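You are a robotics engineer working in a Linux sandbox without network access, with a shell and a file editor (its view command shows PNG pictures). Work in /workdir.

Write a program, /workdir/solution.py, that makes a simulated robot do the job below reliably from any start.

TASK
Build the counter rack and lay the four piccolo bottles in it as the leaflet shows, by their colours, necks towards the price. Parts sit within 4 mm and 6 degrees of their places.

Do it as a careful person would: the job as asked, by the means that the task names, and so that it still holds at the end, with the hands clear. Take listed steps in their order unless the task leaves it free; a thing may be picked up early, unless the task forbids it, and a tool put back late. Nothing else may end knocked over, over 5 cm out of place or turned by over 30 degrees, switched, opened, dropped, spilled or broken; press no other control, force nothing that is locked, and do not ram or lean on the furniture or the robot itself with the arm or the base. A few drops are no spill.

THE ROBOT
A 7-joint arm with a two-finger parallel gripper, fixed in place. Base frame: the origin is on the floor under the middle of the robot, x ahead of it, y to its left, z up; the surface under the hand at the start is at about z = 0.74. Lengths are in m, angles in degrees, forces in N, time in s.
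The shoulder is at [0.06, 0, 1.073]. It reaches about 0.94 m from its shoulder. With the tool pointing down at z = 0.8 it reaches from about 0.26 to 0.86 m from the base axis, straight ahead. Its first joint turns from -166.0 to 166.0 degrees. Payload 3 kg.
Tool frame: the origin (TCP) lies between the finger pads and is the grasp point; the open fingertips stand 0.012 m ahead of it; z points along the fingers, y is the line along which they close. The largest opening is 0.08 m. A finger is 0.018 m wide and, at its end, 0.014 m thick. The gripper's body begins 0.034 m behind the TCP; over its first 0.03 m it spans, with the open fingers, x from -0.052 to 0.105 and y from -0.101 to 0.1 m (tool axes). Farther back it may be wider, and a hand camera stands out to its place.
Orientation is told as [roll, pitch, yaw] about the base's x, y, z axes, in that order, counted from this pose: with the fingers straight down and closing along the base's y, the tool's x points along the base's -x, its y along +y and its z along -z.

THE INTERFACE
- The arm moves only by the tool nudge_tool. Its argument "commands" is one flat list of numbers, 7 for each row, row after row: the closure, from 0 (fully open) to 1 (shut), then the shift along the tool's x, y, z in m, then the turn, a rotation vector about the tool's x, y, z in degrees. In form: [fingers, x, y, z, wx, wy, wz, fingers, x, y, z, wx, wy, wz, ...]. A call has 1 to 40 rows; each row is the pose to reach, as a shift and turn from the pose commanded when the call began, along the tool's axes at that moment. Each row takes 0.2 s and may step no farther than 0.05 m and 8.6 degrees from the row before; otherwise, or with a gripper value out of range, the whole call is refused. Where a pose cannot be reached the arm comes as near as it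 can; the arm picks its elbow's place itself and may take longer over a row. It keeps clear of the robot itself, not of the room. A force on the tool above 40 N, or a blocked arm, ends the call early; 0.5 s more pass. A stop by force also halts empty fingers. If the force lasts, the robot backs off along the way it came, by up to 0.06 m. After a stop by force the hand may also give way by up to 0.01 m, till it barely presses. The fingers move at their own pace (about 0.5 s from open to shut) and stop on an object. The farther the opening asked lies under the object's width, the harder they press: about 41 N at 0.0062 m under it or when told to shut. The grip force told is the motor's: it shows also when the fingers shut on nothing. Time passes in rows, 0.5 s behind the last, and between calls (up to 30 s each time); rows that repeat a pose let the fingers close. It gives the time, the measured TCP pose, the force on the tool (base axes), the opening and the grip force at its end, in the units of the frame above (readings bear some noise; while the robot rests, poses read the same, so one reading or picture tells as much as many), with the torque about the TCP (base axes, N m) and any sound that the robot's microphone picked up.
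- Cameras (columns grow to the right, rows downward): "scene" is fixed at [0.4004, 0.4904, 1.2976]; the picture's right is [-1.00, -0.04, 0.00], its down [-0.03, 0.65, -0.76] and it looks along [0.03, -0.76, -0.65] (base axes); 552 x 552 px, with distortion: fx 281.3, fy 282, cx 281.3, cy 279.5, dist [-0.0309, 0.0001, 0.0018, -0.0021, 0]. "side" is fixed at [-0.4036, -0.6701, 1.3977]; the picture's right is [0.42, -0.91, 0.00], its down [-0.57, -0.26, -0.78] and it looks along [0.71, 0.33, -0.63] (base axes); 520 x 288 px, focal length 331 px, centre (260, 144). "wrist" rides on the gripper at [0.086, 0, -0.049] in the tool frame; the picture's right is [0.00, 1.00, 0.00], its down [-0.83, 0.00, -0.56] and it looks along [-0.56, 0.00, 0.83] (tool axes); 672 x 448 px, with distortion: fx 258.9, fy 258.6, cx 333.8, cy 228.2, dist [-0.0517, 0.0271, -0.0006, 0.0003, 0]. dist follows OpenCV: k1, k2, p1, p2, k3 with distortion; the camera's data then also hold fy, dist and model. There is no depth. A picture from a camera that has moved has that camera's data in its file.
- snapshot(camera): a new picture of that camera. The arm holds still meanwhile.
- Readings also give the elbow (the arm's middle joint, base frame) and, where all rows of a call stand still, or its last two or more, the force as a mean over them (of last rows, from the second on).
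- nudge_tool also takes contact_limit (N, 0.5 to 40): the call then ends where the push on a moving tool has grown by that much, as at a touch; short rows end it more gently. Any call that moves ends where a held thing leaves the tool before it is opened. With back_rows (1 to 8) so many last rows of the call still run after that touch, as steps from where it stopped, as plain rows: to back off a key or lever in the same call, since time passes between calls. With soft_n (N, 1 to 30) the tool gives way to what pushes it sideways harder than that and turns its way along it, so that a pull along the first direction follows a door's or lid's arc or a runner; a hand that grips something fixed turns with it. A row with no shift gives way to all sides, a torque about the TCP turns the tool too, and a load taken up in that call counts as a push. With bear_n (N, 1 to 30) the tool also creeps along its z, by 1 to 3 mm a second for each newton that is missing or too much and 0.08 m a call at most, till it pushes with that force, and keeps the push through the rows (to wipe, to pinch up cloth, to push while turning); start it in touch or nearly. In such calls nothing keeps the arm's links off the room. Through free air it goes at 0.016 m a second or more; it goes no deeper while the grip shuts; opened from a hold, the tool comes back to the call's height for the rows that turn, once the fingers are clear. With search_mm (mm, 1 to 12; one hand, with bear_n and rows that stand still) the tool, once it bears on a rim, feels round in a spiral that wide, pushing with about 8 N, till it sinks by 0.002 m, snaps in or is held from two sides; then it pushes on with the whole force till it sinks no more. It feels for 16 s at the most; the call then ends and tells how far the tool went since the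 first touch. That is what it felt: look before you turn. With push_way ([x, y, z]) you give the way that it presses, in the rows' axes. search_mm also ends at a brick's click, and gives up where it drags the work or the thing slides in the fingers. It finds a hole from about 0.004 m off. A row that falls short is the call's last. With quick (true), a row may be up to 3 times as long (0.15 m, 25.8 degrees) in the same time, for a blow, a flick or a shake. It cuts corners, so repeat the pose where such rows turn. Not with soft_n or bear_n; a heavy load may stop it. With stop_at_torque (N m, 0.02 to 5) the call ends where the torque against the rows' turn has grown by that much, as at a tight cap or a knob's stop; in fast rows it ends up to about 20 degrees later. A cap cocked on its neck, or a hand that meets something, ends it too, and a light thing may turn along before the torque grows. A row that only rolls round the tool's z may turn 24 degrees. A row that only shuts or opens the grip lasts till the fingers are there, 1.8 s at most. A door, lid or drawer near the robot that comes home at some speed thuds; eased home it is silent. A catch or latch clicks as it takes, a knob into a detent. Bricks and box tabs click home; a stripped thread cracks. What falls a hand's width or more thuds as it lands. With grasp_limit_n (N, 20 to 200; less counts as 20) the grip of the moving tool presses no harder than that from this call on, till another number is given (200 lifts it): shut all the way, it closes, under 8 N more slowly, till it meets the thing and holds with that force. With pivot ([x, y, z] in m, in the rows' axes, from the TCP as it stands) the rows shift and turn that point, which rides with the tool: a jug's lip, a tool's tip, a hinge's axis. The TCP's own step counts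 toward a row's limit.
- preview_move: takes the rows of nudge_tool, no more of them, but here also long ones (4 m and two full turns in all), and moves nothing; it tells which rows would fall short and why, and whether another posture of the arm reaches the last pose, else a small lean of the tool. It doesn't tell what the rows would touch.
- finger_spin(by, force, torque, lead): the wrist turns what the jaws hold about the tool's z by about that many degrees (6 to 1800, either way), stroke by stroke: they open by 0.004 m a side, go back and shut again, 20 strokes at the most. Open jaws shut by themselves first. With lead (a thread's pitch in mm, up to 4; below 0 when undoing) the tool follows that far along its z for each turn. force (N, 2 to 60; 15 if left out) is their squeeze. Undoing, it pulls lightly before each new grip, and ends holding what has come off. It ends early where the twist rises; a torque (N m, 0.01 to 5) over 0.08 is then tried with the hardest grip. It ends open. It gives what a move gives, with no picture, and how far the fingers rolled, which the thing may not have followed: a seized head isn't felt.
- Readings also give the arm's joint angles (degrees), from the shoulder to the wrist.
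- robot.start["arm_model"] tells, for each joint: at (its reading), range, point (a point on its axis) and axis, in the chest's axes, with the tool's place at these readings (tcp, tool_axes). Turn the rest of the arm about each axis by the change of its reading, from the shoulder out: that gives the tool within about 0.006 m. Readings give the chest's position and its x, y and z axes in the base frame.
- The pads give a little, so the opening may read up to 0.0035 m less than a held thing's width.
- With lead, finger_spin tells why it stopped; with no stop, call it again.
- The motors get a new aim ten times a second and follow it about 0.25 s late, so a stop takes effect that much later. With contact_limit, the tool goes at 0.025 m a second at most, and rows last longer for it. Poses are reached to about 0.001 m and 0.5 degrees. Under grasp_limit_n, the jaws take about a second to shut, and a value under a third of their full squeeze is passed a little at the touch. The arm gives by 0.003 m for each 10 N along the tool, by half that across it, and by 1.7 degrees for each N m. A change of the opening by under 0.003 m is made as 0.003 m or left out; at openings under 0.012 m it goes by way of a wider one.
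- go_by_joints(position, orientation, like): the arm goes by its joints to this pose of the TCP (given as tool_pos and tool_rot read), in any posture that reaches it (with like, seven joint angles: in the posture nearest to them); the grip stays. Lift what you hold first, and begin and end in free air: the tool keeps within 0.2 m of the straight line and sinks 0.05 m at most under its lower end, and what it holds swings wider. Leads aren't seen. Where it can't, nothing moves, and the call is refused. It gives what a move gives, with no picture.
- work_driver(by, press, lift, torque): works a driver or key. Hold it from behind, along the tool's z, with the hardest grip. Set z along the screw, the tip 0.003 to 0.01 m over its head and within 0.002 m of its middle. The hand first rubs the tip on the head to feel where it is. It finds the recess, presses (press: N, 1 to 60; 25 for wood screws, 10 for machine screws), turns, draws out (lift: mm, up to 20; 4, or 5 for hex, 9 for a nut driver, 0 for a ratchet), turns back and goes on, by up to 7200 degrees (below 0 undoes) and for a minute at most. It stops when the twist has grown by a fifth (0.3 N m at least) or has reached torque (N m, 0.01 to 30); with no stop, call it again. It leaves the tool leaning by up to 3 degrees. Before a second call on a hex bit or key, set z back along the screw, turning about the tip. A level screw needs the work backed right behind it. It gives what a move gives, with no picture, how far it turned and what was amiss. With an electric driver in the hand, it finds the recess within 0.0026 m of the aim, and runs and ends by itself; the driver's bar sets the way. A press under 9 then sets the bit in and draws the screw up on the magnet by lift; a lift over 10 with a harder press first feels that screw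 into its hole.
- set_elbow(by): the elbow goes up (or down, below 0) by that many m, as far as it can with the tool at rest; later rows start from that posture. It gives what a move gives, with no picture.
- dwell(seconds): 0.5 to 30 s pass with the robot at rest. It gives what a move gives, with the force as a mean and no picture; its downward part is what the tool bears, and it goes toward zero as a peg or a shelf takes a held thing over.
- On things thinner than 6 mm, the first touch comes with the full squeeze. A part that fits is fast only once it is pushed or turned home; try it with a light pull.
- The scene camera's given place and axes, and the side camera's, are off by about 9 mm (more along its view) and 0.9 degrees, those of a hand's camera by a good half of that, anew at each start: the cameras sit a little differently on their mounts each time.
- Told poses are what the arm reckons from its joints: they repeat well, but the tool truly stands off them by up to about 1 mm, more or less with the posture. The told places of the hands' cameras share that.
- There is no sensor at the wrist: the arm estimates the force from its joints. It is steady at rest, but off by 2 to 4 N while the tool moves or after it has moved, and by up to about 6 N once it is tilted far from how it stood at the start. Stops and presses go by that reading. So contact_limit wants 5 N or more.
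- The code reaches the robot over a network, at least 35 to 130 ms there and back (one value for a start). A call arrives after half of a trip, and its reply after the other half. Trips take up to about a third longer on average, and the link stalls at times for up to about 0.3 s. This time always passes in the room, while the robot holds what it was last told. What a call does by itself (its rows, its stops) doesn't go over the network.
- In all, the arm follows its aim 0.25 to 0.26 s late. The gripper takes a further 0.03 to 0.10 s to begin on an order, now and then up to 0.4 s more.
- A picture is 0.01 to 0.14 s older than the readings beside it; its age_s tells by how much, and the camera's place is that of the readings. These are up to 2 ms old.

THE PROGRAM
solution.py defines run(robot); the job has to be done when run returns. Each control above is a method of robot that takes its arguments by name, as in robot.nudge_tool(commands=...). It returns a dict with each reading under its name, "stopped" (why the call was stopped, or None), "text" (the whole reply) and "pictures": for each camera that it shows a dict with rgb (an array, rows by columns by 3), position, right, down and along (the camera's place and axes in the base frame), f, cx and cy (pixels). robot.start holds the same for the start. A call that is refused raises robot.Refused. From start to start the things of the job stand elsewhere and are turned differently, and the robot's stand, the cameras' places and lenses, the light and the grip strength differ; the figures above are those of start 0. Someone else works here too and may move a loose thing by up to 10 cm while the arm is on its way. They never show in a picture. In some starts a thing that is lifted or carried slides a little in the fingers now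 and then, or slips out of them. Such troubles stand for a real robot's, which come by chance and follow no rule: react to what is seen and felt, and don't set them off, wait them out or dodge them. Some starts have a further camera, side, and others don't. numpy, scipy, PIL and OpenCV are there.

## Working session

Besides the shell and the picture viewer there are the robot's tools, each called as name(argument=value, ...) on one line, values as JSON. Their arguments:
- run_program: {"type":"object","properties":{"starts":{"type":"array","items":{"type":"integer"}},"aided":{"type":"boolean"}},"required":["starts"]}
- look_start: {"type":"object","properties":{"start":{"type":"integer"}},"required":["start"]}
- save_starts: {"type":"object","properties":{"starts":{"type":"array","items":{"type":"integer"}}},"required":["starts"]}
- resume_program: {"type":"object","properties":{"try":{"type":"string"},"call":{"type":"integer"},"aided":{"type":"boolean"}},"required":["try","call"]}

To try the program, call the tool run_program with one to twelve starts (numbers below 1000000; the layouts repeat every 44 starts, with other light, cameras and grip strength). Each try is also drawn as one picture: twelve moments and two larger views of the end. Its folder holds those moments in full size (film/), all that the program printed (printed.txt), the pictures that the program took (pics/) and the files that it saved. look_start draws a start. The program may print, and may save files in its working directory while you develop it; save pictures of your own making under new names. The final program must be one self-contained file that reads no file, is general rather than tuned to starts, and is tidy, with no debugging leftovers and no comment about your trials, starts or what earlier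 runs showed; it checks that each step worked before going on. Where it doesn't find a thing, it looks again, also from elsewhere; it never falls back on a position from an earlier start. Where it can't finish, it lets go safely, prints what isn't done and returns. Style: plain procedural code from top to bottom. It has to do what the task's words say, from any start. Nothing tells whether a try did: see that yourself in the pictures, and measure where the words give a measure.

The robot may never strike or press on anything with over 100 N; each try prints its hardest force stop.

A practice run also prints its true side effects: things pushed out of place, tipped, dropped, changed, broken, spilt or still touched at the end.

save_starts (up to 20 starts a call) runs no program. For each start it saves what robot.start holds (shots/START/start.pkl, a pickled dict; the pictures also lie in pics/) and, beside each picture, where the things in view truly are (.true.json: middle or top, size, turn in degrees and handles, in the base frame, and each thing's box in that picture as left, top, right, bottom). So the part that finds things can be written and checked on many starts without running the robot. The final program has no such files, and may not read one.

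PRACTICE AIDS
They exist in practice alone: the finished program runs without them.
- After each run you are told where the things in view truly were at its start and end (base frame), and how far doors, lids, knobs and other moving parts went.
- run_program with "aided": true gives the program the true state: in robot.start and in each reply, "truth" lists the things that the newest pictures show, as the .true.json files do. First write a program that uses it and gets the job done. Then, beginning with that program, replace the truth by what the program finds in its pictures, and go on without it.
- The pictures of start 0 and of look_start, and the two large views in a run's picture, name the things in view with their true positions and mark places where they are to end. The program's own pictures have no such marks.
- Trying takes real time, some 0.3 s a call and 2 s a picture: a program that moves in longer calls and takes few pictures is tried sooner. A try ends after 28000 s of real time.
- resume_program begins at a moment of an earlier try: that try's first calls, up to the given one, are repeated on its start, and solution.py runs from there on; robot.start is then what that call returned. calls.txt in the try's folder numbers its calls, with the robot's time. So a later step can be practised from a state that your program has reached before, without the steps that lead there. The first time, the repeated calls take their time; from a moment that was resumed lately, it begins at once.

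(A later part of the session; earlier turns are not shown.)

```bash
cd /workdir; mkdir -p tmp; cat > tmp/mont.py <<'E'
import pickle,sys,numpy as np,cv2,json,glob
def load(i): return pickle.load(open(f'shots/{i}/start.pkl','rb'))
for b in range(0,20,6):
    ims=[]
    for i in range(b,b+6):
        try: s=load(i)
        except: ims.append(np.zeros((552,552,3),np.uint8)); continue
        im=s['pictures']['scene']['rgb'][:,:,::-1].copy()
        im=cv2.resize(im,(552,552))
        cv2.putText(im,str(i),(5,25),0,1,(0,255,255),2); ims.append(im)
    cv2.imwrite(f'tmp/m{b}.png',np.vstack([np.hstack(ims[:3]),np.hstack(ims[3:])]))
for i in range(20):
    s=load(i)
    th={}
    for f in glob.glob(f'shots/{i}/pics/*.true.json'):
        for t in json.load(open(f))['things']:
            th[(t['name'],tuple(t['centre']))]=t
    print(i,s['tool_pos'],s['tool_rot'],s['chest position'],{k:(v['rgb'].shape,v['f'],v['position'].round(2).tolist()) for k,v in s['pictures'].items()})
    for k,t in sorted(th.items()): print('    ',t['name'],t['centre'],t['size'],t['yaw'])
E
python3 tmp/mont.py
```

```text
0 [0.4658, -0.0721, 1.0072] [0.0, 0.0, 0.0] [0.0, 0.0, 1.073] {'scene': ((552, 552, 3), 281.3, [0.4, 0.49, 1.3]), 'wrist': ((448, 672, 3), 258.9, [0.38, -0.07, 1.06]), 'side': ((288, 520, 3), 331.2, [-0.4, -0.67, 1.4])}
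     low cradle rail [0.106, -0.568, 0.762] [0.226, 0.026, 0.026] -138.0
     parts board [0.598, -0.08, 0.747] [0.27, 0.32, 0.014] -135.0
     piccolo bottle [0.522, -0.001, 0.775] [0.052, 0.052, 0.196] -45.0
     piccolo bottle [0.574, -0.054, 0.775] [0.052, 0.052, 0.196] -45.0
     piccolo bottle [0.627, -0.106, 0.775] [0.052, 0.052, 0.196] -45.0
     piccolo bottle [0.679, -0.159, 0.775] [0.052, 0.052, 0.196] -45.0
     rack plinth [0.346, -0.327, 0.767] [0.244, 0.154, 0.054] 111.0
     rack post [0.1, -0.696, 0.798] [0.02, 0.02, 0.086] -138.0
     rack post [0.144, -0.655, 0.798] [0.02, 0.02, 0.086] -138.0
     rack post [0.189, -0.615, 0.798] [0.02, 0.02, 0.086] -138.0
     rack post [0.233, -0.574, 0.798] [0.02, 0.02, 0.086] -138.0
     tall cradle rail [0.045, -0.502, 0.768] [0.226, 0.026, 0.038] -138.0
1 [0.4753, 0.0385, 1.0609] [0.0, 0.0, 0.1] [0.0, 0.0, 1.073] {'scene': ((552, 552, 3), 219.5, [0.22, 0.5, 1.45]), 'wrist': ((448, 672, 3), 258.9, [0.39, 0.04, 1.11]), 'side': ((288, 520, 3), 279.3, [-0.31, 0.61, 1.52])}
     low cradle rail [0.649, 0.308, 0.762] [0.226, 0.026, 0.026] -44.0
     parts board [0.614, 0.267, 0.754] [0.27, 0.32, 0.029] -43.0
     piccolo bottle [0.092, 0.642, 0.775] [0.052, 0.052, 0.196] 38.0
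     piccolo bottle [0.151, 0.688, 0.775] [0.052, 0.052, 0.196] 38.0
     piccolo bottle [0.209, 0.733, 0.775] [0.052, 0.052, 0.196] 38.0
     piccolo bottle [0.268, 0.778, 0.775] [0.052, 0.052, 0.196] 38.0
     rack plinth [0.376, 0.492, 0.767] [0.244, 0.154, 0.054] 26.0
     rack post [0.616, 0.401, 0.798] [0.02, 0.02, 0.086] -43.0
     rack post [0.66, 0.361, 0.798] [0.02, 0.02, 0.086] -43.0
     rack post [0.704, 0.32, 0.798] [0.02, 0.02, 0.086] -43.0
     rack post [0.748, 0.279, 0.798] [0.02, 0.02, 0.086] -43.0
     tall cradle rail [0.56, 0.208, 0.768] [0.226, 0.026, 0.038] -43.0
2 [0.3736, 0.417, 1.0072] [0.0, 0.0, 0.0] [0.0001, -0.0, 1.073] {'scene': ((552, 552, 3), 273.9, [0.4, 0.5, 1.45]), 'wrist': ((448, 672, 3), 258.9, [0.29, 0.42, 1.06]), 'side': ((288, 520, 3), 395.6, [0.35, -0.42, 1.42])}
     leaflet [0.606, 0.647, 0.873] [0.42, 0.193, 0.265] -52.0
     low cradle rail [0.635, 0.169, 0.762] [0.226, 0.026, 0.026] -60.0
     parts board [0.193, 0.626, 0.747] [0.27, 0.32, 0.014] -41.0
     parts board [0.625, 0.182, 0.754] [0.27, 0.32, 0.029] -47.0
     piccolo bottle [0.119, 0.545, 0.775] [0.052, 0.052, 0.196] 49.0
     piccolo bottle [0.168, 0.601, 0.775] [0.052, 0.052, 0.196] 49.0
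     piccolo bottle [0.217, 0.656, 0.775] [0.052, 0.052, 0.196] 49.0
     piccolo bottle [0.266, 0.712, 0.775] [0.052, 0.052, 0.196] 49.0
     rack plinth [0.432, 0.426, 0.767] [0.244, 0.154, 0.054] 122.0
     rack post [0.636, 0.317, 0.798] [0.02, 0.02, 0.086] -47.0
     rack post [0.677, 0.273, 0.798] [0.02, 0.02, 0.086] -47.0
     rack post [0.718, 0.229, 0.798] [0.02, 0.02, 0.086] -47.0
     rack post [0.76, 0.186, 0.798] [0.02, 0.02, 0.086] -47.0
     tall cradle rail [0.567, 0.128, 0.768] [0.226, 0.026, 0.038] -47.0
3 [0.1829, 0.3421, 1.0758] [0.0, 0.0, 0.0] [-0.0, -0.0001, 1.0731] {'scene': ((552, 552, 3), 253.7, [0.4, 0.5, 1.45]), 'wrist': ((448, 672, 3), 258.9, [0.1, 0.34, 1.13]), 'side': ((288, 520, 3), 346.9, [0.65, -0.37, 1.39])}
     low cradle rail [0.705, 0.213, 0.762] [0.226, 0.026, 0.026] -47.0
     parts board [0.289, 0.612, 0.747] [0.27, 0.32, 0.014] -51.0
     piccolo bottle [0.203, 0.544, 0.775] [0.052, 0.052, 0.196] 39.0
     piccolo bottle [0.261, 0.591, 0.775] [0.052, 0.052, 0.196] 39.0
     piccolo bottle [0.318, 0.638, 0.775] [0.052, 0.052, 0.196] 39.0
     piccolo bottle [0.375, 0.684, 0.775] [0.052, 0.052, 0.196] 39.0
     rack plinth [0.518, 0.428, 0.767] [0.244, 0.154, 0.054] -147.0
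     rack post [0.709, 0.34, 0.798] [0.02, 0.02, 0.086] -47.0
     rack post [0.75, 0.296, 0.798] [0.02, 0.02, 0.086] -47.0
     rack post [0.791, 0.252, 0.798] [0.02, 0.02, 0.086] -47.0
     rack post [0.833, 0.209, 0.798] [0.02, 0.02, 0.086] -47.0
     tall cradle rail [0.64, 0.151, 0.768] [0.226, 0.026, 0.038] -47.0
4 [0.2043, 0.4895, 0.988] [0.0, 0.0, 0.0] [0.0001, 0.0, 1.073] {'scene': ((552, 552, 3), 270.2, [0.4, 0.65, 1.29]), 'wrist': ((448, 672, 3), 258.9, [0.12, 0.49, 1.04]), 'side': ((288, 520, 3), 368.0, [0.46, -0.41, 1.42])}
     low cradle rail [0.576, 0.219, 0.762] [0.226, 0.026, 0.026] 138.0
     parts board [0.147, 0.657, 0.747] [0.27, 0.32, 0.014] -53.0
     piccolo bottle [0.058, 0.593, 0.775] [0.052, 0.052, 0.196] 37.0
     piccolo bottle [0.117, 0.637, 0.775] [0.052, 0.052, 0.196] 37.0
     piccolo bottle [0.176, 0.682, 0.775] [0.052, 0.052, 0.196] 37.0
     piccolo bottle [0.236, 0.726, 0.775] [0.052, 0.052, 0.196] 37.0
     rack plinth [0.369, 0.429, 0.767] [0.244, 0.154, 0.054] -20.0
     rack post [0.582, 0.347, 0.798] [0.02, 0.02, 0.086] -40.0
     rack post [0.628, 0.308, 0.798] [0.02, 0.02, 0.086] -40.0
     rack post [0.674, 0.27, 0.798] [0.02, 0.02, 0.086] -40.0
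     rack post [0.721, 0.232, 0.798] [0.02, 0.02, 0.086] -40.0
     tall cradle rail [0.536, 0.151, 0.768] [0.226, 0.026, 0.038] -40.0
5 [0.2415, 0.3348, 1.047] [0.0, 0.0, -0.1] [0.0, -0.0001, 1.0729] {'scene': ((552, 552, 3), 251.9, [0.4, 0.5, 1.45]), 'wrist': ((448, 672, 3), 258.9, [0.15, 0.34, 1.1]), 'side': ((288, 520, 3), 310.2, [-0.19, 0.9, 1.38])}
     low cradle rail [0.616, 0.184, 0.762] [0.226, 0.026, 0.026] -63.0
     parts board [0.214, 0.634, 0.747] [0.27, 0.32, 0.014] -44.0
     piccolo bottle [0.137, 0.556, 0.775] [0.052, 0.052, 0.196] 46.0
     piccolo bottle [0.188, 0.61, 0.775] [0.052, 0.052, 0.196] 46.0
     piccolo bottle [0.239, 0.663, 0.775] [0.052, 0.052, 0.196] 46.0
     piccolo bottle [0.29, 0.716, 0.775] [0.052, 0.052, 0.196] 46.0
     rack plinth [0.398, 0.39, 0.767] [0.244, 0.154, 0.054] 78.0
     rack post [0.619, 0.301, 0.798] [0.02, 0.02, 0.086] -44.0
     rack post [0.663, 0.259, 0.798] [0.02, 0.02, 0.086] -44.0
     rack post [0.706, 0.218, 0.798] [0.02, 0.02, 0.086] -44.0
     rack post [0.749, 0.176, 0.798] [0.02, 0.02, 0.086] -44.0
     tall cradle rail [0.56, 0.108, 0.768] [0.226, 0.026, 0.038] -44.0
6 [0.1431, 0.3612, 0.9868] [-0.1, 0.0, -0.1] [-0.0, 0.0, 1.0731] {'scene': ((552, 552, 3), 224.3, [0.22, 0.5, 1.29]), 'wrist': ((448, 672, 3), 258.9, [0.06, 0.36, 1.04]), 'side': ((288, 520, 3), 395.6, [0.58, -0.59, 1.72])}
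     low cradle rail [0.688, 0.221, 0.762] [0.226, 0.026, 0.026] -47.0
     parts board [0.251, 0.621, 0.747] [0.27, 0.32, 0.014] -43.0
     piccolo bottle [0.175, 0.543, 0.775] [0.052, 0.052, 0.196] 47.0
     piccolo bottle [0.225, 0.597, 0.775] [0.052, 0.052, 0.196] 47.0
     piccolo bottle [0.276, 0.651, 0.775] [0.052, 0.052, 0.196] 47.0
     piccolo bottle [0.327, 0.705, 0.775] [0.052, 0.052, 0.196] 47.0
     rack plinth [0.437, 0.395, 0.767] [0.244, 0.154, 0.054] -150.0
     rack post [0.691, 0.348, 0.798] [0.02, 0.02, 0.086] -47.0
     rack post [0.732, 0.305, 0.798] [0.02, 0.02, 0.086] -47.0
     rack post [0.774, 0.261, 0.798] [0.02, 0.02, 0.086] -47.0
     rack post [0.815, 0.218, 0.798] [0.02, 0.02, 0.086] -47.0
     tall cradle rail [0.622, 0.159, 0.768] [0.226, 0.026, 0.038] -47.0
7 [0.4002, -0.2218, 1.0028] [0.0, 0.0, 0.0] [-0.0, -0.0, 1.0729] {'scene': ((552, 552, 3), 266.2, [0.23, 0.64, 1.3]), 'wrist': ((448, 672, 3), 258.9, [0.32, -0.22, 1.05]), 'side': ((288, 520, 3), 392.0, [0.02, 1.01, 1.77])}
     low cradle rail [0.531, -0.221, 0.762] [0.226, 0.026, 0.026] -100.0
     parts board [0.521, -0.22, 0.754] [0.27, 0.32, 0.029] -100.0
     piccolo bottle [0.429, 0.473, 0.775] [0.052, 0.052, 0.196] 4.0
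     piccolo bottle [0.502, 0.478, 0.775] [0.052, 0.052, 0.196] 4.0
     piccolo bottle [0.576, 0.483, 0.775] [0.052, 0.052, 0.196] 4.0
     piccolo bottle [0.65, 0.489, 0.775] [0.052, 0.052, 0.196] 4.0
     rack plinth [0.517, 0.099, 0.767] [0.244, 0.154, 0.054] 144.0
     rack post [0.605, -0.325, 0.798] [0.02, 0.02, 0.086] -100.0
     rack post [0.615, -0.266, 0.798] [0.02, 0.02, 0.086] -100.0
     rack post [0.625, -0.207, 0.798] [0.02, 0.02, 0.086] -100.0
     rack post [0.635, -0.148, 0.798] [0.02, 0.02, 0.086] -100.0
     tall cradle rail [0.443, -0.206, 0.768] [0.226, 0.026, 0.038] -100.0
8 [0.4112, 0.2576, 1.0591] [0.0, 0.1, -0.2] [0.0001, 0.0004, 1.073] {'scene': ((552, 552, 3), 219.5, [0.05, 0.5, 1.29]), 'wrist': ((448, 672, 3), 258.9, [0.32, 0.26, 1.11]), 'side': ((288, 520, 3), 288.3, [-0.37, 0.8, 1.43])}
     low cradle rail [0.627, 0.159, 0.762] [0.226, 0.026, 0.026] -49.0
     parts board [0.619, 0.152, 0.754] [0.27, 0.32, 0.029] -49.0
     piccolo bottle [0.011, 0.545, 0.775] [0.052, 0.052, 0.196] 47.0
     piccolo bottle [0.061, 0.599, 0.775] [0.052, 0.052, 0.196] 47.0
     piccolo bottle [0.112, 0.653, 0.775] [0.052, 0.052, 0.196] 47.0
     piccolo bottle [0.162, 0.707, 0.775] [0.052, 0.052, 0.196] 47.0
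     rack plinth [0.332, 0.383, 0.767] [0.244, 0.154, 0.054] 174.0
     rack post [0.635, 0.286, 0.798] [0.02, 0.02, 0.086] -49.0
     rack post [0.674, 0.241, 0.798] [0.02, 0.02, 0.086] -49.0
     rack post [0.714, 0.196, 0.798] [0.02, 0.02, 0.086] -49.0
     rack post [0.754, 0.151, 0.798] [0.02, 0.02, 0.086] -49.0
     tall cradle rail [0.559, 0.099, 0.768] [0.226, 0.026, 0.038] -49.0
9 [0.4482, 0.2197, 1.0028] [0.0, -0.1, 0.0] [0.0, -0.0001, 1.0731] {'scene': ((552, 552, 3), 264.6, [0.4, 0.65, 1.45]), 'wrist': ((448, 672, 3), 258.9, [0.36, 0.22, 1.05]), 'side': ((288, 520, 3), 306.6, [-0.36, 0.49, 1.46])}
     leaflet [0.72, 0.54, 0.873] [0.42, 0.193, 0.265] -49.0
     low cradle rail [0.65, 0.165, 0.762] [0.226, 0.026, 0.026] -46.0
     parts board [0.643, 0.158, 0.754] [0.27, 0.32, 0.029] -46.0
     piccolo bottle [0.121, 0.542, 0.775] [0.052, 0.052, 0.196] 49.0
     piccolo bottle [0.17, 0.597, 0.775] [0.052, 0.052, 0.196] 49.0
     piccolo bottle [0.219, 0.653, 0.775] [0.052, 0.052, 0.196] 49.0
     piccolo bottle [0.268, 0.708, 0.775] [0.052, 0.052, 0.196] 49.0
     rack plinth [0.441, 0.424, 0.767] [0.244, 0.154, 0.054] -130.0
     rack post [0.651, 0.292, 0.798] [0.02, 0.02, 0.086] -46.0
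     rack post [0.693, 0.249, 0.798] [0.02, 0.02, 0.086] -46.0
     rack post [0.735, 0.206, 0.798] [0.02, 0.02, 0.086] -46.0
     rack post [0.777, 0.163, 0.798] [0.02, 0.02, 0.086] -46.0
     tall cradle rail [0.575, 0.113, 0.768] [0.226, 0.026, 0.038] 157.0
10 [0.4555, 0.1673, 0.989] [0.0, 0.0, 0.1] [-0.0001, 0.0002, 1.0729] {'scene': ((552, 552, 3), 229.2, [0.06, 0.5, 1.29]), 'wrist': ((448, 672, 3), 258.9, [0.37, 0.17, 1.03]), 'side': ((288, 520, 3), 310.5, [-0.37, 0.42, 1.48])}
     low cradle rail [0.636, 0.225, 0.762] [0.226, 0.026, 0.026] -45.0
     parts board [0.629, 0.218, 0.754] [0.27, 0.32, 0.029] -45.0
     piccolo bottle [0.093, 0.578, 0.775] [0.052, 0.052, 0.196] 41.0
     piccolo bottle [0.149, 0.626, 0.775] [0.052, 0.052, 0.196] 41.0
     piccolo bottle [0.204, 0.675, 0.775] [0.052, 0.052, 0.196] 41.0
     piccolo bottle [0.259, 0.724, 0.775] [0.052, 0.052, 0.196] 41.0
     rack plinth [0.366, 0.414, 0.767] [0.244, 0.154, 0.054] 10.0
     rack post [0.635, 0.353, 0.798] [0.02, 0.02, 0.086] -45.0
     rack post [0.677, 0.311, 0.798] [0.02, 0.02, 0.086] -45.0
     rack post [0.72, 0.268, 0.798] [0.02, 0.02, 0.086] -45.0
     rack post [0.763, 0.226, 0.798] [0.02, 0.02, 0.086] -45.0
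     tall cradle rail [0.572, 0.161, 0.768] [0.226, 0.026, 0.038] -45.0
11 [0.0596, 0.5287, 1.0337] [0.1, 0.1, 0.0] [-0.0001, 0.0001, 1.0728] {'scene': ((552, 552, 3), 248.6, [0.4, 0.65, 1.45]), 'wrist': ((448, 672, 3), 258.9, [-0.03, 0.53, 1.08]), 'side': ((288, 520, 3), 323.6, [0.46, -0.33, 1.62])}
     low cradle rail [0.611, 0.092, 0.762] [0.226, 0.026, 0.026] -42.0
     parts board [0.131, 0.605, 0.747] [0.27, 0.32, 0.014] -34.0
     piccolo bottle [0.068, 0.516, 0.775] [0.052, 0.052, 0.196] 56.0
     piccolo bottle [0.11, 0.577, 0.775] [0.052, 0.052, 0.196] 56.0
     piccolo bottle [0.151, 0.638, 0.775] [0.052, 0.052, 0.196] 56.0
     piccolo bottle [0.193, 0.699, 0.775] [0.052, 0.052, 0.196] 56.0
     rack plinth [0.364, 0.344, 0.767] [0.244, 0.154, 0.054] -3.0
     rack post [0.619, 0.243, 0.798] [0.02, 0.02, 0.086] -36.0
     rack post [0.668, 0.208, 0.798] [0.02, 0.02, 0.086] -36.0
     rack post [0.716, 0.172, 0.798] [0.02, 0.02, 0.086] -36.0
     rack post [0.765, 0.137, 0.798] [0.02, 0.02, 0.086] -36.0
     tall cradle rail [0.586, 0.045, 0.768] [0.226, 0.026, 0.038] -36.0
12 [-0.0057, 0.4446, 1.0237] [0.1, 0.0, 0.0] [0.0, -0.0001, 1.073] {'scene': ((552, 552, 3), 242.8, [0.4, 0.5, 1.3]), 'wrist': ((448, 672, 3), 258.9, [-0.09, 0.44, 1.07]), 'side': ((288, 520, 3), 298.4, [0.5, -0.23, 1.58])}
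     low cradle rail [0.557, 0.195, 0.762] [0.226, 0.026, 0.026] -55.0
     parts board [0.091, 0.65, 0.747] [0.27, 0.32, 0.014] -54.0
     piccolo bottle [0.001, 0.588, 0.775] [0.052, 0.052, 0.196] 36.0
     piccolo bottle [0.061, 0.631, 0.775] [0.052, 0.052, 0.196] 36.0
     piccolo bottle [0.122, 0.674, 0.775] [0.052, 0.052, 0.196] 36.0
     piccolo bottle [0.182, 0.717, 0.775] [0.052, 0.052, 0.196] 36.0
     rack plinth [0.303, 0.403, 0.767] [0.244, 0.154, 0.054] -97.0
     rack post [0.58, 0.321, 0.798] [0.02, 0.02, 0.086] -55.0
     rack post [0.614, 0.272, 0.798] [0.02, 0.02, 0.086] -55.0
     rack post [0.648, 0.222, 0.798] [0.02, 0.02, 0.086] -55.0
     rack post [0.683, 0.173, 0.798] [0.02, 0.02, 0.086] -55.0
     tall cradle rail [0.484, 0.144, 0.768] [0.226, 0.026, 0.038] -55.0
13 [0.1521, 0.4706, 1.0807] [0.1, 0.0, 0.0] [0.0001, 0.0001, 1.0729] {'scene': ((552, 552, 3), 295.6, [0.4, 0.5, 1.45]), 'wrist': ((448, 672, 3), 258.9, [0.07, 0.47, 1.13]), 'side': ((288, 520, 3), 330.7, [0.57, -0.28, 1.49])}
     low cradle rail [0.593, 0.215, 0.762] [0.226, 0.026, 0.026] -48.0
     parts board [0.168, 0.67, 0.747] [0.27, 0.32, 0.014] -46.0
     piccolo bottle [0.088, 0.596, 0.775] [0.052, 0.052, 0.196] 44.0
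     piccolo bottle [0.141, 0.647, 0.775] [0.052, 0.052, 0.196] 44.0
     piccolo bottle [0.195, 0.698, 0.775] [0.052, 0.052, 0.196] 44.0
     piccolo bottle [0.248, 0.749, 0.775] [0.052, 0.052, 0.196] 44.0
     rack plinth [0.369, 0.439, 0.767] [0.244, 0.154, 0.054] 141.0
     rack post [0.6, 0.342, 0.798] [0.02, 0.02, 0.086] -48.0
     rack post [0.64, 0.297, 0.798] [0.02, 0.02, 0.086] -48.0
     rack post [0.68, 0.253, 0.798] [0.02, 0.02, 0.086] -48.0
     rack post [0.72, 0.208, 0.798] [0.02, 0.02, 0.086] -48.0
     tall cradle rail [0.526, 0.155, 0.768] [0.226, 0.026, 0.038] -48.0
14 [0.3508, 0.3348, 1.0447] [0.0, 0.0, 0.0] [0.0, 0.0, 1.0731] {'scene': ((552, 552, 3), 253.3, [0.4, 0.65, 1.45]), 'wrist': ((448, 672, 3), 258.9, [0.26, 0.33, 1.09]), 'side': ((288, 520, 3), 346.0, [-0.42, 0.48, 1.44])}
     low cradle rail [0.699, 0.165, 0.762] [0.226, 0.026, 0.026] -44.0
     piccolo bottle [0.103, 0.545, 0.775] [0.052, 0.052, 0.196] 53.0
     piccolo bottle [0.147, 0.605, 0.775] [0.052, 0.052, 0.196] 53.0
     piccolo bottle [0.192, 0.664, 0.775] [0.052, 0.052, 0.196] 53.0
     piccolo bottle [0.236, 0.723, 0.775] [0.052, 0.052, 0.196] 53.0
     rack plinth [0.448, 0.37, 0.767] [0.244, 0.154, 0.054] -12.0
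     rack post [0.698, 0.292, 0.798] [0.02, 0.02, 0.086] -44.0
     rack post [0.741, 0.25, 0.798] [0.02, 0.02, 0.086] -44.0
     rack post [0.784, 0.208, 0.798] [0.02, 0.02, 0.086] -44.0
     rack post [0.827, 0.166, 0.798] [0.02, 0.02, 0.086] -44.0
     tall cradle rail [0.612, 0.115, 0.768] [0.226, 0.026, 0.038] -76.0
15 [0.5093, 0.021, 1.0731] [0.0, 0.0, 0.0] [-0.0001, -0.0, 1.0729] {'scene': ((552, 552, 3), 237.1, [0.4, 0.5, 1.45]), 'wrist': ((448, 672, 3), 258.9, [0.42, 0.02, 1.12]), 'side': ((288, 520, 3), 280.9, [-0.29, 0.4, 1.6])}
     low cradle rail [0.604, 0.138, 0.762] [0.226, 0.026, 0.026] -50.0
     parts board [0.596, 0.132, 0.754] [0.27, 0.32, 0.029] -50.0
     piccolo bottle [0.066, 0.514, 0.775] [0.052, 0.052, 0.196] 53.0
     piccolo bottle [0.11, 0.574, 0.775] [0.052, 0.052, 0.196] 53.0
     piccolo bottle [0.154, 0.633, 0.775] [0.052, 0.052, 0.196] 53.0
     piccolo bottle [0.198, 0.693, 0.775] [0.052, 0.052, 0.196] 53.0
     rack plinth [0.374, 0.396, 0.767] [0.244, 0.154, 0.054] 125.0
     rack post [0.614, 0.265, 0.798] [0.02, 0.02, 0.086] -50.0
     rack post [0.653, 0.219, 0.798] [0.02, 0.02, 0.086] -50.0
     rack post [0.692, 0.173, 0.798] [0.02, 0.02, 0.086] -50.0
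     rack post [0.731, 0.128, 0.798] [0.02, 0.02, 0.086] -50.0
     tall cradle rail [0.535, 0.08, 0.768] [0.226, 0.026, 0.038] -50.0
16 [0.4017, 0.0837, 1.0834] [0.0, 0.0, 0.0] [0.0001, -0.0001, 1.073] {'scene': ((552, 552, 3), 232.1, [0.4, 0.5, 1.45]), 'wrist': ((448, 672, 3), 258.9, [0.32, 0.08, 1.13]), 'side': ((288, 520, 3), 272.2, [0.87, -0.26, 1.46])}
     low cradle rail [0.672, 0.145, 0.762] [0.226, 0.026, 0.026] -38.0
     parts board [0.666, 0.137, 0.754] [0.27, 0.32, 0.029] -38.0
     piccolo bottle [0.082, 0.568, 0.775] [0.052, 0.052, 0.196] 37.0
     piccolo bottle [0.141, 0.613, 0.775] [0.052, 0.052, 0.196] 37.0
     piccolo bottle [0.2, 0.657, 0.775] [0.052, 0.052, 0.196] 37.0
     piccolo bottle [0.259, 0.702, 0.775] [0.052, 0.052, 0.196] 37.0
     rack plinth [0.415, 0.39, 0.767] [0.244, 0.154, 0.054] -161.0
     rack post [0.655, 0.271, 0.798] [0.02, 0.02, 0.086] -38.0
     rack post [0.703, 0.234, 0.798] [0.02, 0.02, 0.086] -38.0
     rack post [0.751, 0.198, 0.798] [0.02, 0.02, 0.086] -38.0
     rack post [0.798, 0.161, 0.798] [0.02, 0.02, 0.086] -38.0
     tall cradle rail [0.617, 0.073, 0.768] [0.226, 0.026, 0.038] -38.0
17 [0.372, 0.3113, 1.0276] [0.0, 0.0, -0.1] [-0.0, 0.0002, 1.0731] {'scene': ((552, 552, 3), 297.2, [0.4, -0.49, 1.3]), 'wrist': ((448, 672, 3), 258.9, [0.29, 0.31, 1.08]), 'side': ((288, 520, 3), 300.3, [-0.42, 0.65, 1.47])}
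     low cradle rail [0.577, 0.184, 0.762] [0.226, 0.026, 0.026] -50.0
     parts board [0.57, 0.177, 0.754] [0.27, 0.32, 0.029] -50.0
     piccolo bottle [0.004, 0.583, 0.775] [0.052, 0.052, 0.196] 48.0
     piccolo bottle [0.054, 0.638, 0.775] [0.052, 0.052, 0.196] 48.0
     piccolo bottle [0.103, 0.693, 0.775] [0.052, 0.052, 0.196] 48.0
     piccolo bottle [0.153, 0.747, 0.775] [0.052, 0.052, 0.196] 48.0
     rack plinth [0.319, 0.401, 0.767] [0.244, 0.154, 0.054] -15.0
     rack post [0.589, 0.31, 0.798] [0.02, 0.02, 0.086] -50.0
     rack post [0.627, 0.264, 0.798] [0.02, 0.02, 0.086] -50.0
     rack post [0.666, 0.218, 0.798] [0.02, 0.02, 0.086] -50.0
     rack post [0.704, 0.172, 0.798] [0.02, 0.02, 0.086] -50.0
     tall cradle rail [0.508, 0.126, 0.768] [0.226, 0.026, 0.038] -50.0
18 [0.3853, 0.1507, 1.0088] [0.0, 0.0, -0.1] [0.0, -0.0001, 1.0729] {'scene': ((552, 552, 3), 269.5, [0.4, -0.49, 1.3]), 'wrist': ((448, 672, 3), 258.9, [0.3, 0.15, 1.06]), 'side': ((288, 520, 3), 359.7, [0.07, -0.48, 1.5])}
     low cradle rail [0.541, -0.187, 0.762] [0.226, 0.026, 0.026] -83.0
     parts board [0.518, 0.422, 0.747] [0.27, 0.32, 0.014] -85.0
     piccolo bottle [0.409, 0.414, 0.775] [0.052, 0.052, 0.196] 5.0
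     piccolo bottle [0.483, 0.421, 0.775] [0.052, 0.052, 0.196] 5.0
     piccolo bottle [0.557, 0.427, 0.775] [0.052, 0.052, 0.196] 5.0
     piccolo bottle [0.63, 0.434, 0.775] [0.052, 0.052, 0.196] 5.0
     rack plinth [0.498, 0.118, 0.767] [0.244, 0.154, 0.054] 24.0
     rack post [0.619, -0.087, 0.798] [0.02, 0.02, 0.086] -83.0
     rack post [0.627, -0.146, 0.798] [0.02, 0.02, 0.086] -83.0
     rack post [0.634, -0.206, 0.798] [0.02, 0.02, 0.086] -83.0
     rack post [0.642, -0.265, 0.798] [0.02, 0.02, 0.086] -83.0
     tall cradle rail [0.452, -0.198, 0.768] [0.226, 0.026, 0.038] -83.0
19 [0.1177, 0.4209, 1.0545] [0.0, 0.0, 0.0] [-0.0, -0.0, 1.0729] {'scene': ((552, 552, 3), 240.2, [0.4, 0.5, 1.45]), 'wrist': ((448, 672, 3), 258.9, [0.03, 0.42, 1.1]), 'side': ((288, 520, 3), 395.6, [0.73, -0.61, 1.58])}
     low cradle rail [0.564, 0.206, 0.762] [0.226, 0.026, 0.026] 106.0
     parts board [0.147, 0.576, 0.747] [0.27, 0.32, 0.014] -49.0
     piccolo bottle [0.063, 0.505, 0.775] [0.052, 0.052, 0.196] 41.0
     piccolo bottle [0.119, 0.554, 0.775] [0.052, 0.052, 0.196] 41.0
     piccolo bottle [0.175, 0.602, 0.775] [0.052, 0.052, 0.196] 41.0
     piccolo bottle [0.231, 0.651, 0.775] [0.052, 0.052, 0.196] 41.0
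     rack plinth [0.332, 0.37, 0.767] [0.244, 0.154, 0.054] -134.0
     rack post [0.576, 0.316, 0.798] [0.02, 0.02, 0.086] -54.0
     rack post [0.61, 0.267, 0.798] [0.02, 0.02, 0.086] -54.0
     rack post [0.645, 0.219, 0.798] [0.02, 0.02, 0.086] -54.0
     rack post [0.68, 0.17, 0.798] [0.02, 0.02, 0.086] -54.0
     tall cradle rail [0.482, 0.138, 0.768] [0.226, 0.026, 0.038] -54.0
```

View /workdir/tmp/m0.png

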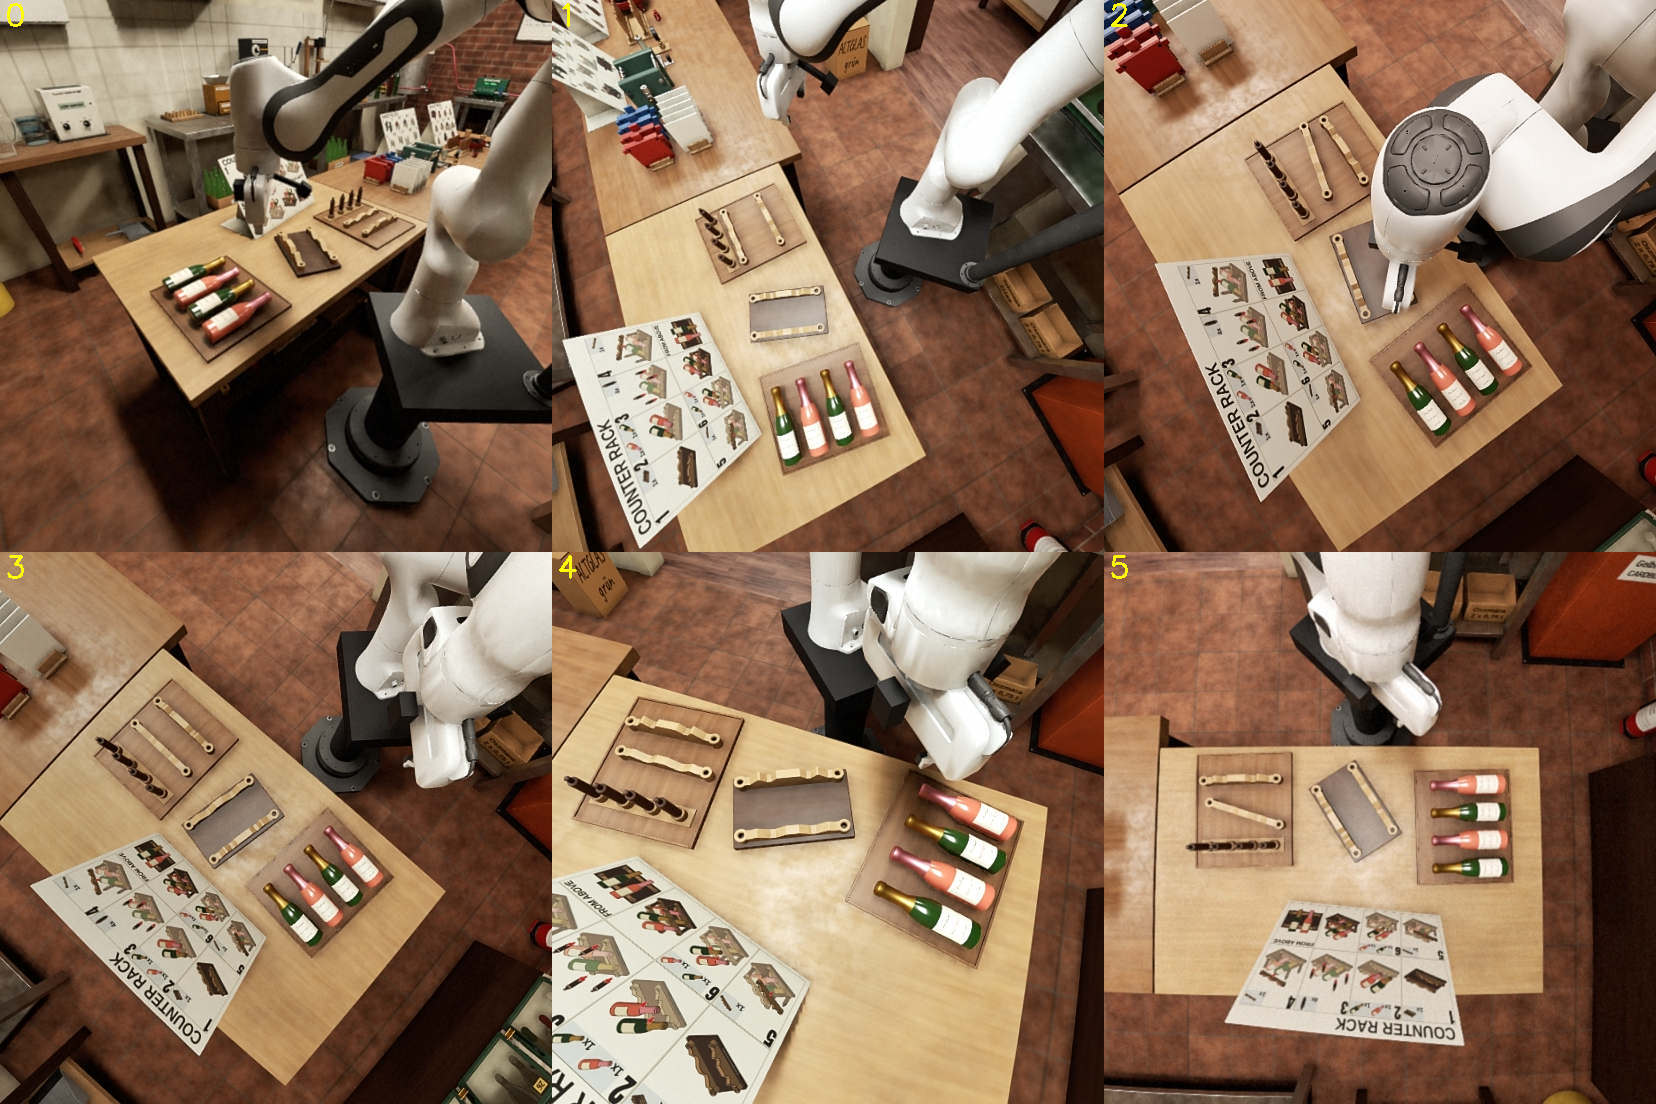

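View /workdir/tmp/m6.png

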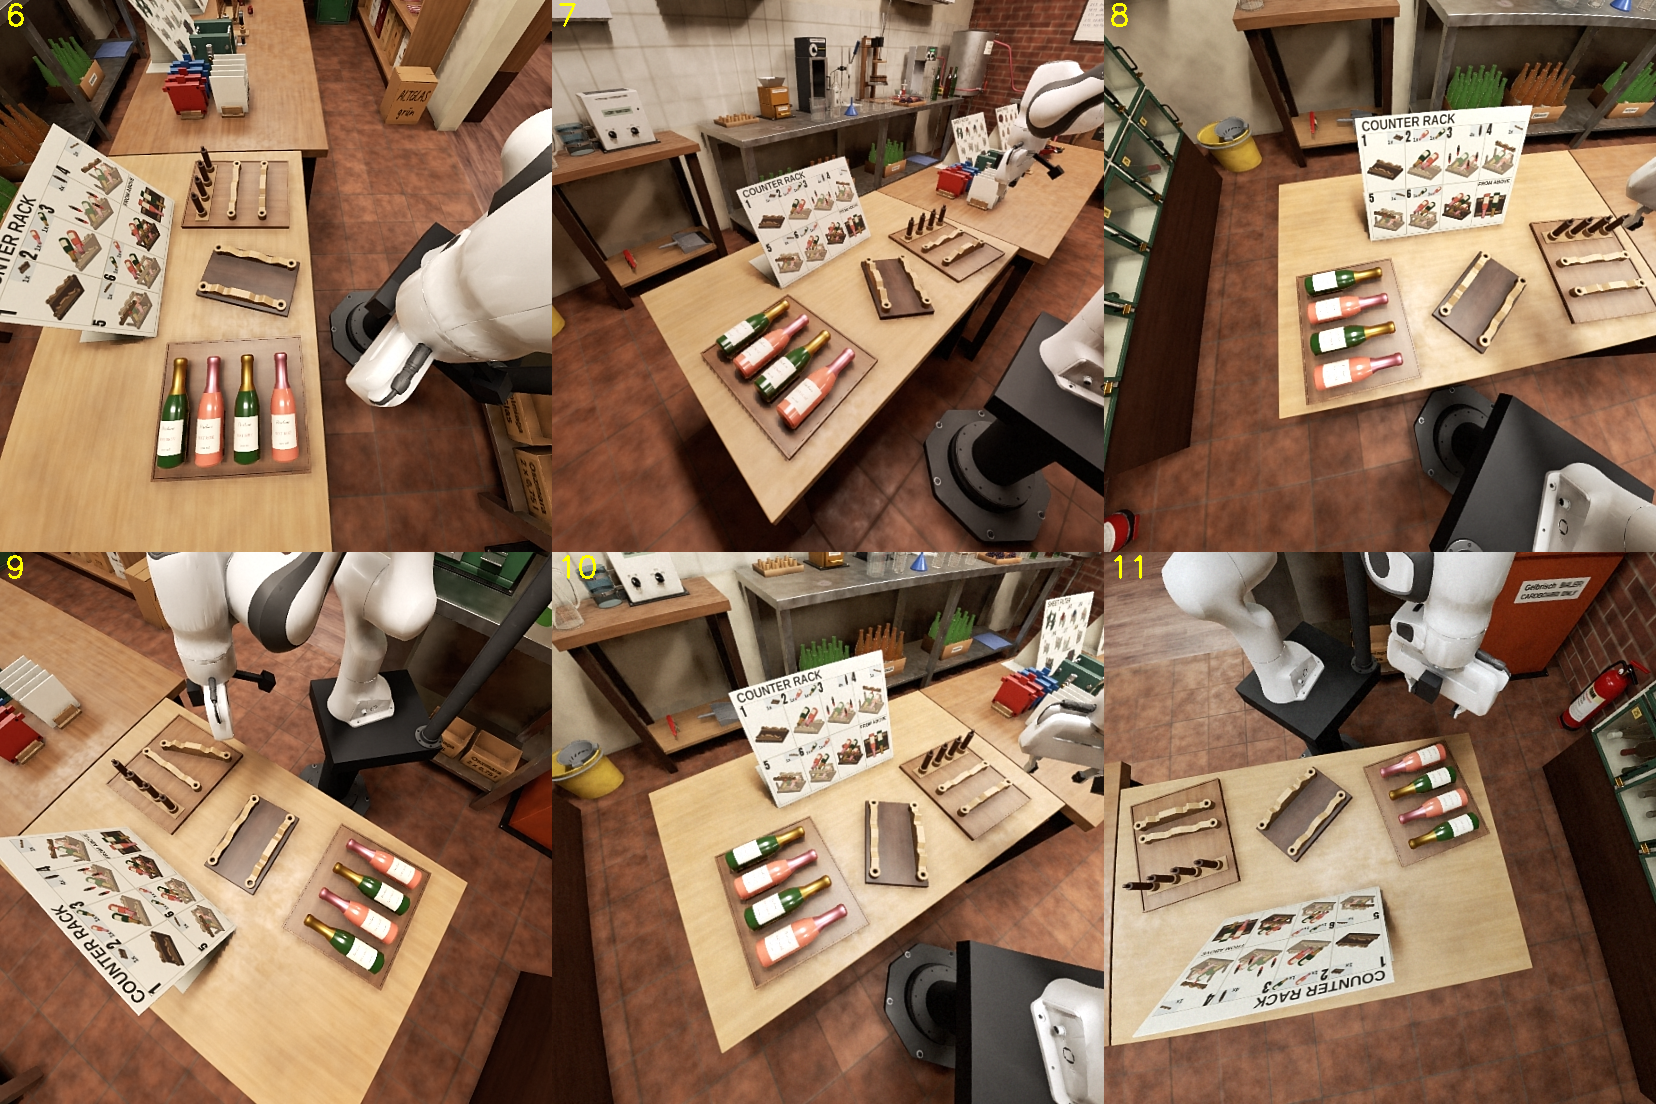

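View /workdir/tmp/m12.png

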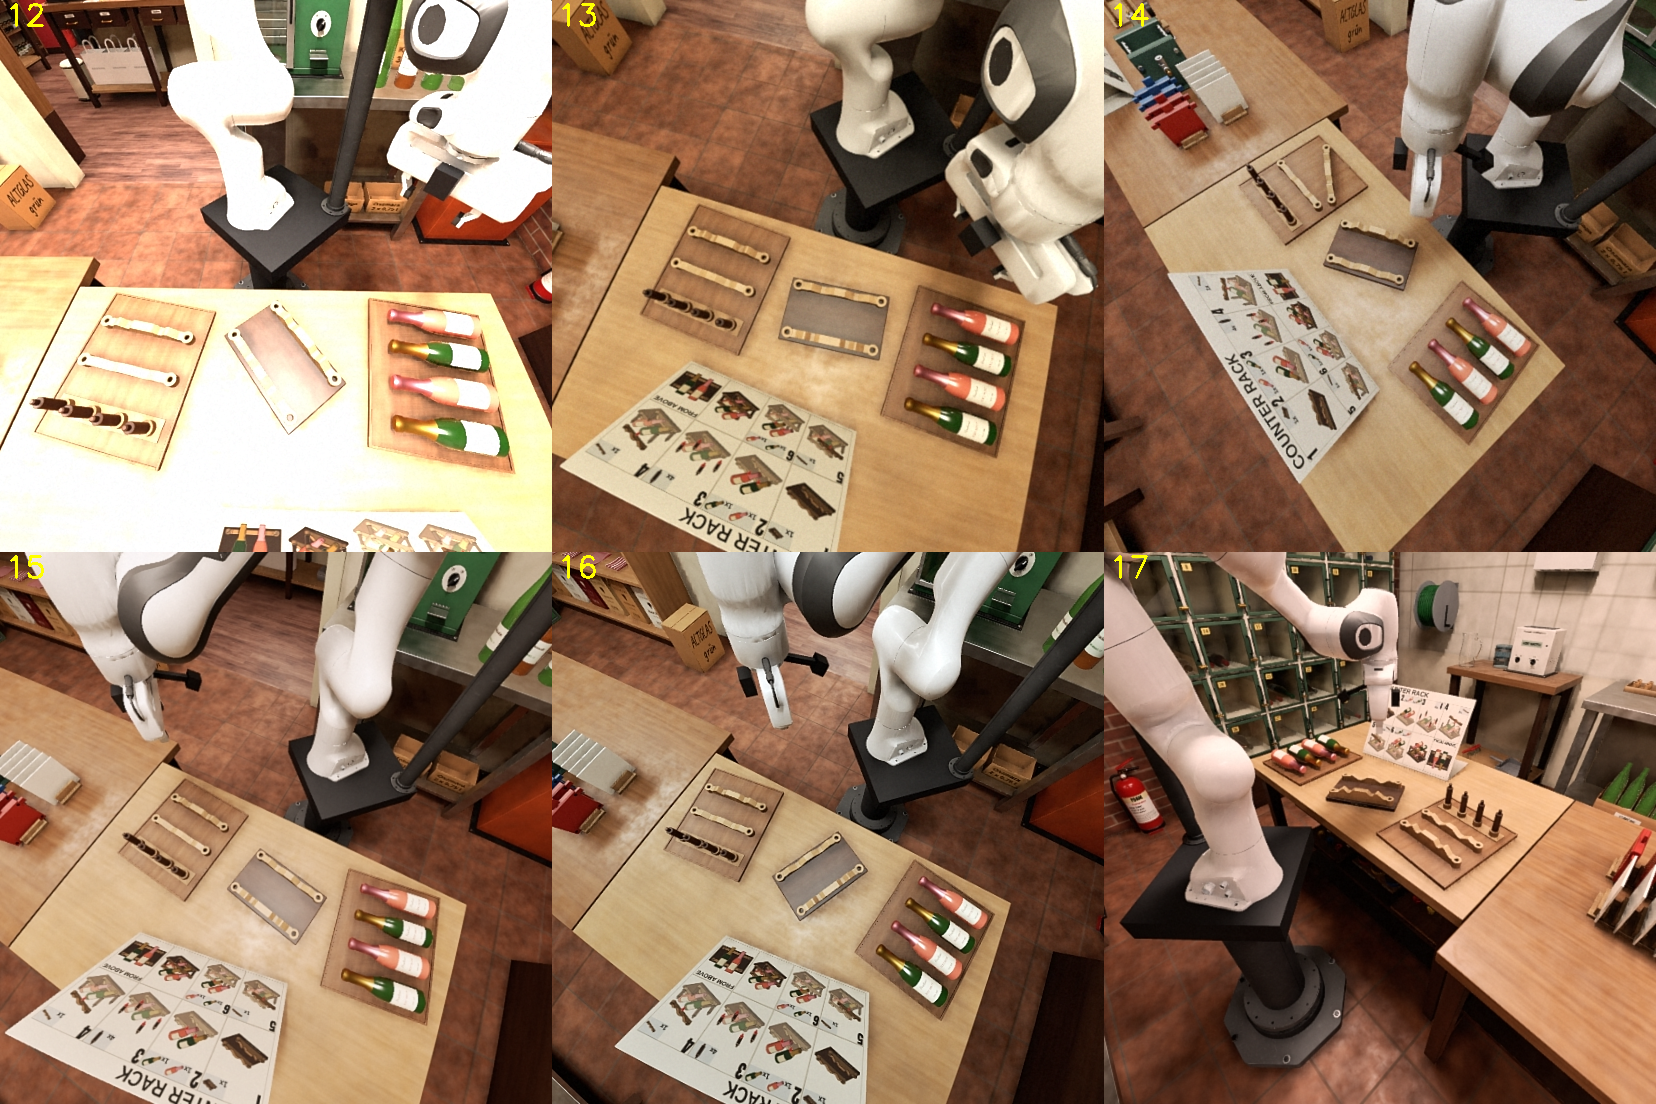

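```bash
cd /workdir; cat > lib0.py <<'E'
import numpy as np, cv2, pickle
from scipy.spatial.transform import Rotation as Rot
R0=np.diag([-1.,1,-1])
CAMP=np.array([0.086,0,-0.049])
def rot(r,p,y): return Rot.from_euler('xyz',[r,p,y],degrees=True).as_matrix()@R0
S={}
def init(robot):
    S['r']=robot; S['last']=robot.start; S['p']=np.array(robot.start['tool_pos']); S['R']=rot(*robot.start['tool_rot']); S['g']=0; S['n']=0
def move(p,R,g=None,step=0.04,astep=8.0,**kw):
    if g is not None: S['g']=g
    p=np.array(p,float)
    while True:
        d=S['R'].T@(p-S['p']); w=Rot.from_matrix(S['R'].T@R).as_rotvec(degrees=True)
        n=int(max(1,np.ceil(np.linalg.norm(d)/step),np.ceil(np.linalg.norm(w)/astep)))
        m=min(n,40); rows=[]
        for i in range(1,m+1): rows+= [S['g'],*(d*i/n),*(w*i/n)]
        r=S['r'].nudge_tool(commands=[float(x) for x in rows],**kw)
        S['p']=S['p']+S['R']@d*m/n; S['R']=S['R']@Rot.from_rotvec(w*m/n,degrees=True).as_matrix()
        S['last']=r
        if r['stopped']:
            print('STOP',r['text']); S['p']=np.array(r['tool_pos']); S['R']=rot(*r['tool_rot']); return r
        if m==n: return r
def snap(name,cam='wrist'):
    r=S['r'].snapshot(camera=cam)
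    pickle.dump(r,open(f'{name}.pkl','wb'))
    cv2.imwrite(f'{name}.png',r['pictures'][cam]['rgb'][:,:,::-1])
    return r
def look(target,dist,yaw,down):
    # camera looks at target from dist, heading yaw, 'down' degrees below the horizontal
    R=Rot.from_euler('z',yaw,degrees=True).as_matrix()@Rot.from_euler('y',down-55.8,degrees=True).as_matrix()@R0
    along=R@np.array([-0.5623,0,0.8269])
    c=np.array(target)-along*dist
    return move(c-R@CAMP,R)
E
cat lib0.py > solution.py; cat >> solution.py <<'E'
def run(robot):
    init(robot)
    print(robot.start.get('truth'))
    L=np.array([0.606,0.647,0.873]); a=np.radians(38); u=np.array([np.cos(a),np.sin(a),0]); v=np.array([-u[1],u[0],0])
    r=look(L,0.28,38,35); print(r['text']); print(r.keys(), r['pictures'].keys()); snap('leaf')
    for i,(s,h) in enumerate([(0.1,0.05),(-0.1,0.05),(-0.1,-0.06),(0.1,-0.06)]):
        r=look(L+v*s+[0,0,h]+u*h*0.4,0.19,38,40); snap(f'leaf{i}')
    P=np.array([0.432,0.426,0.77])
    look(P,0.3,32,70); snap('pl0')
    look(P,0.24,32,85); snap('pl1')
    look(P,0.24,32,40); snap('pl2')
    B=np.array([0.64,0.19,0.77])
    look(B,0.35,43,70); 
    look(B,0.28,43,80); snap('b0')
    look(B,0.26,43,45); snap('b1')
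    look(B,0.35,43,70); 
    look([0.19,0.63,0.77],0.3,49,80); snap('bt0')
E
```

```text
(no output)
```

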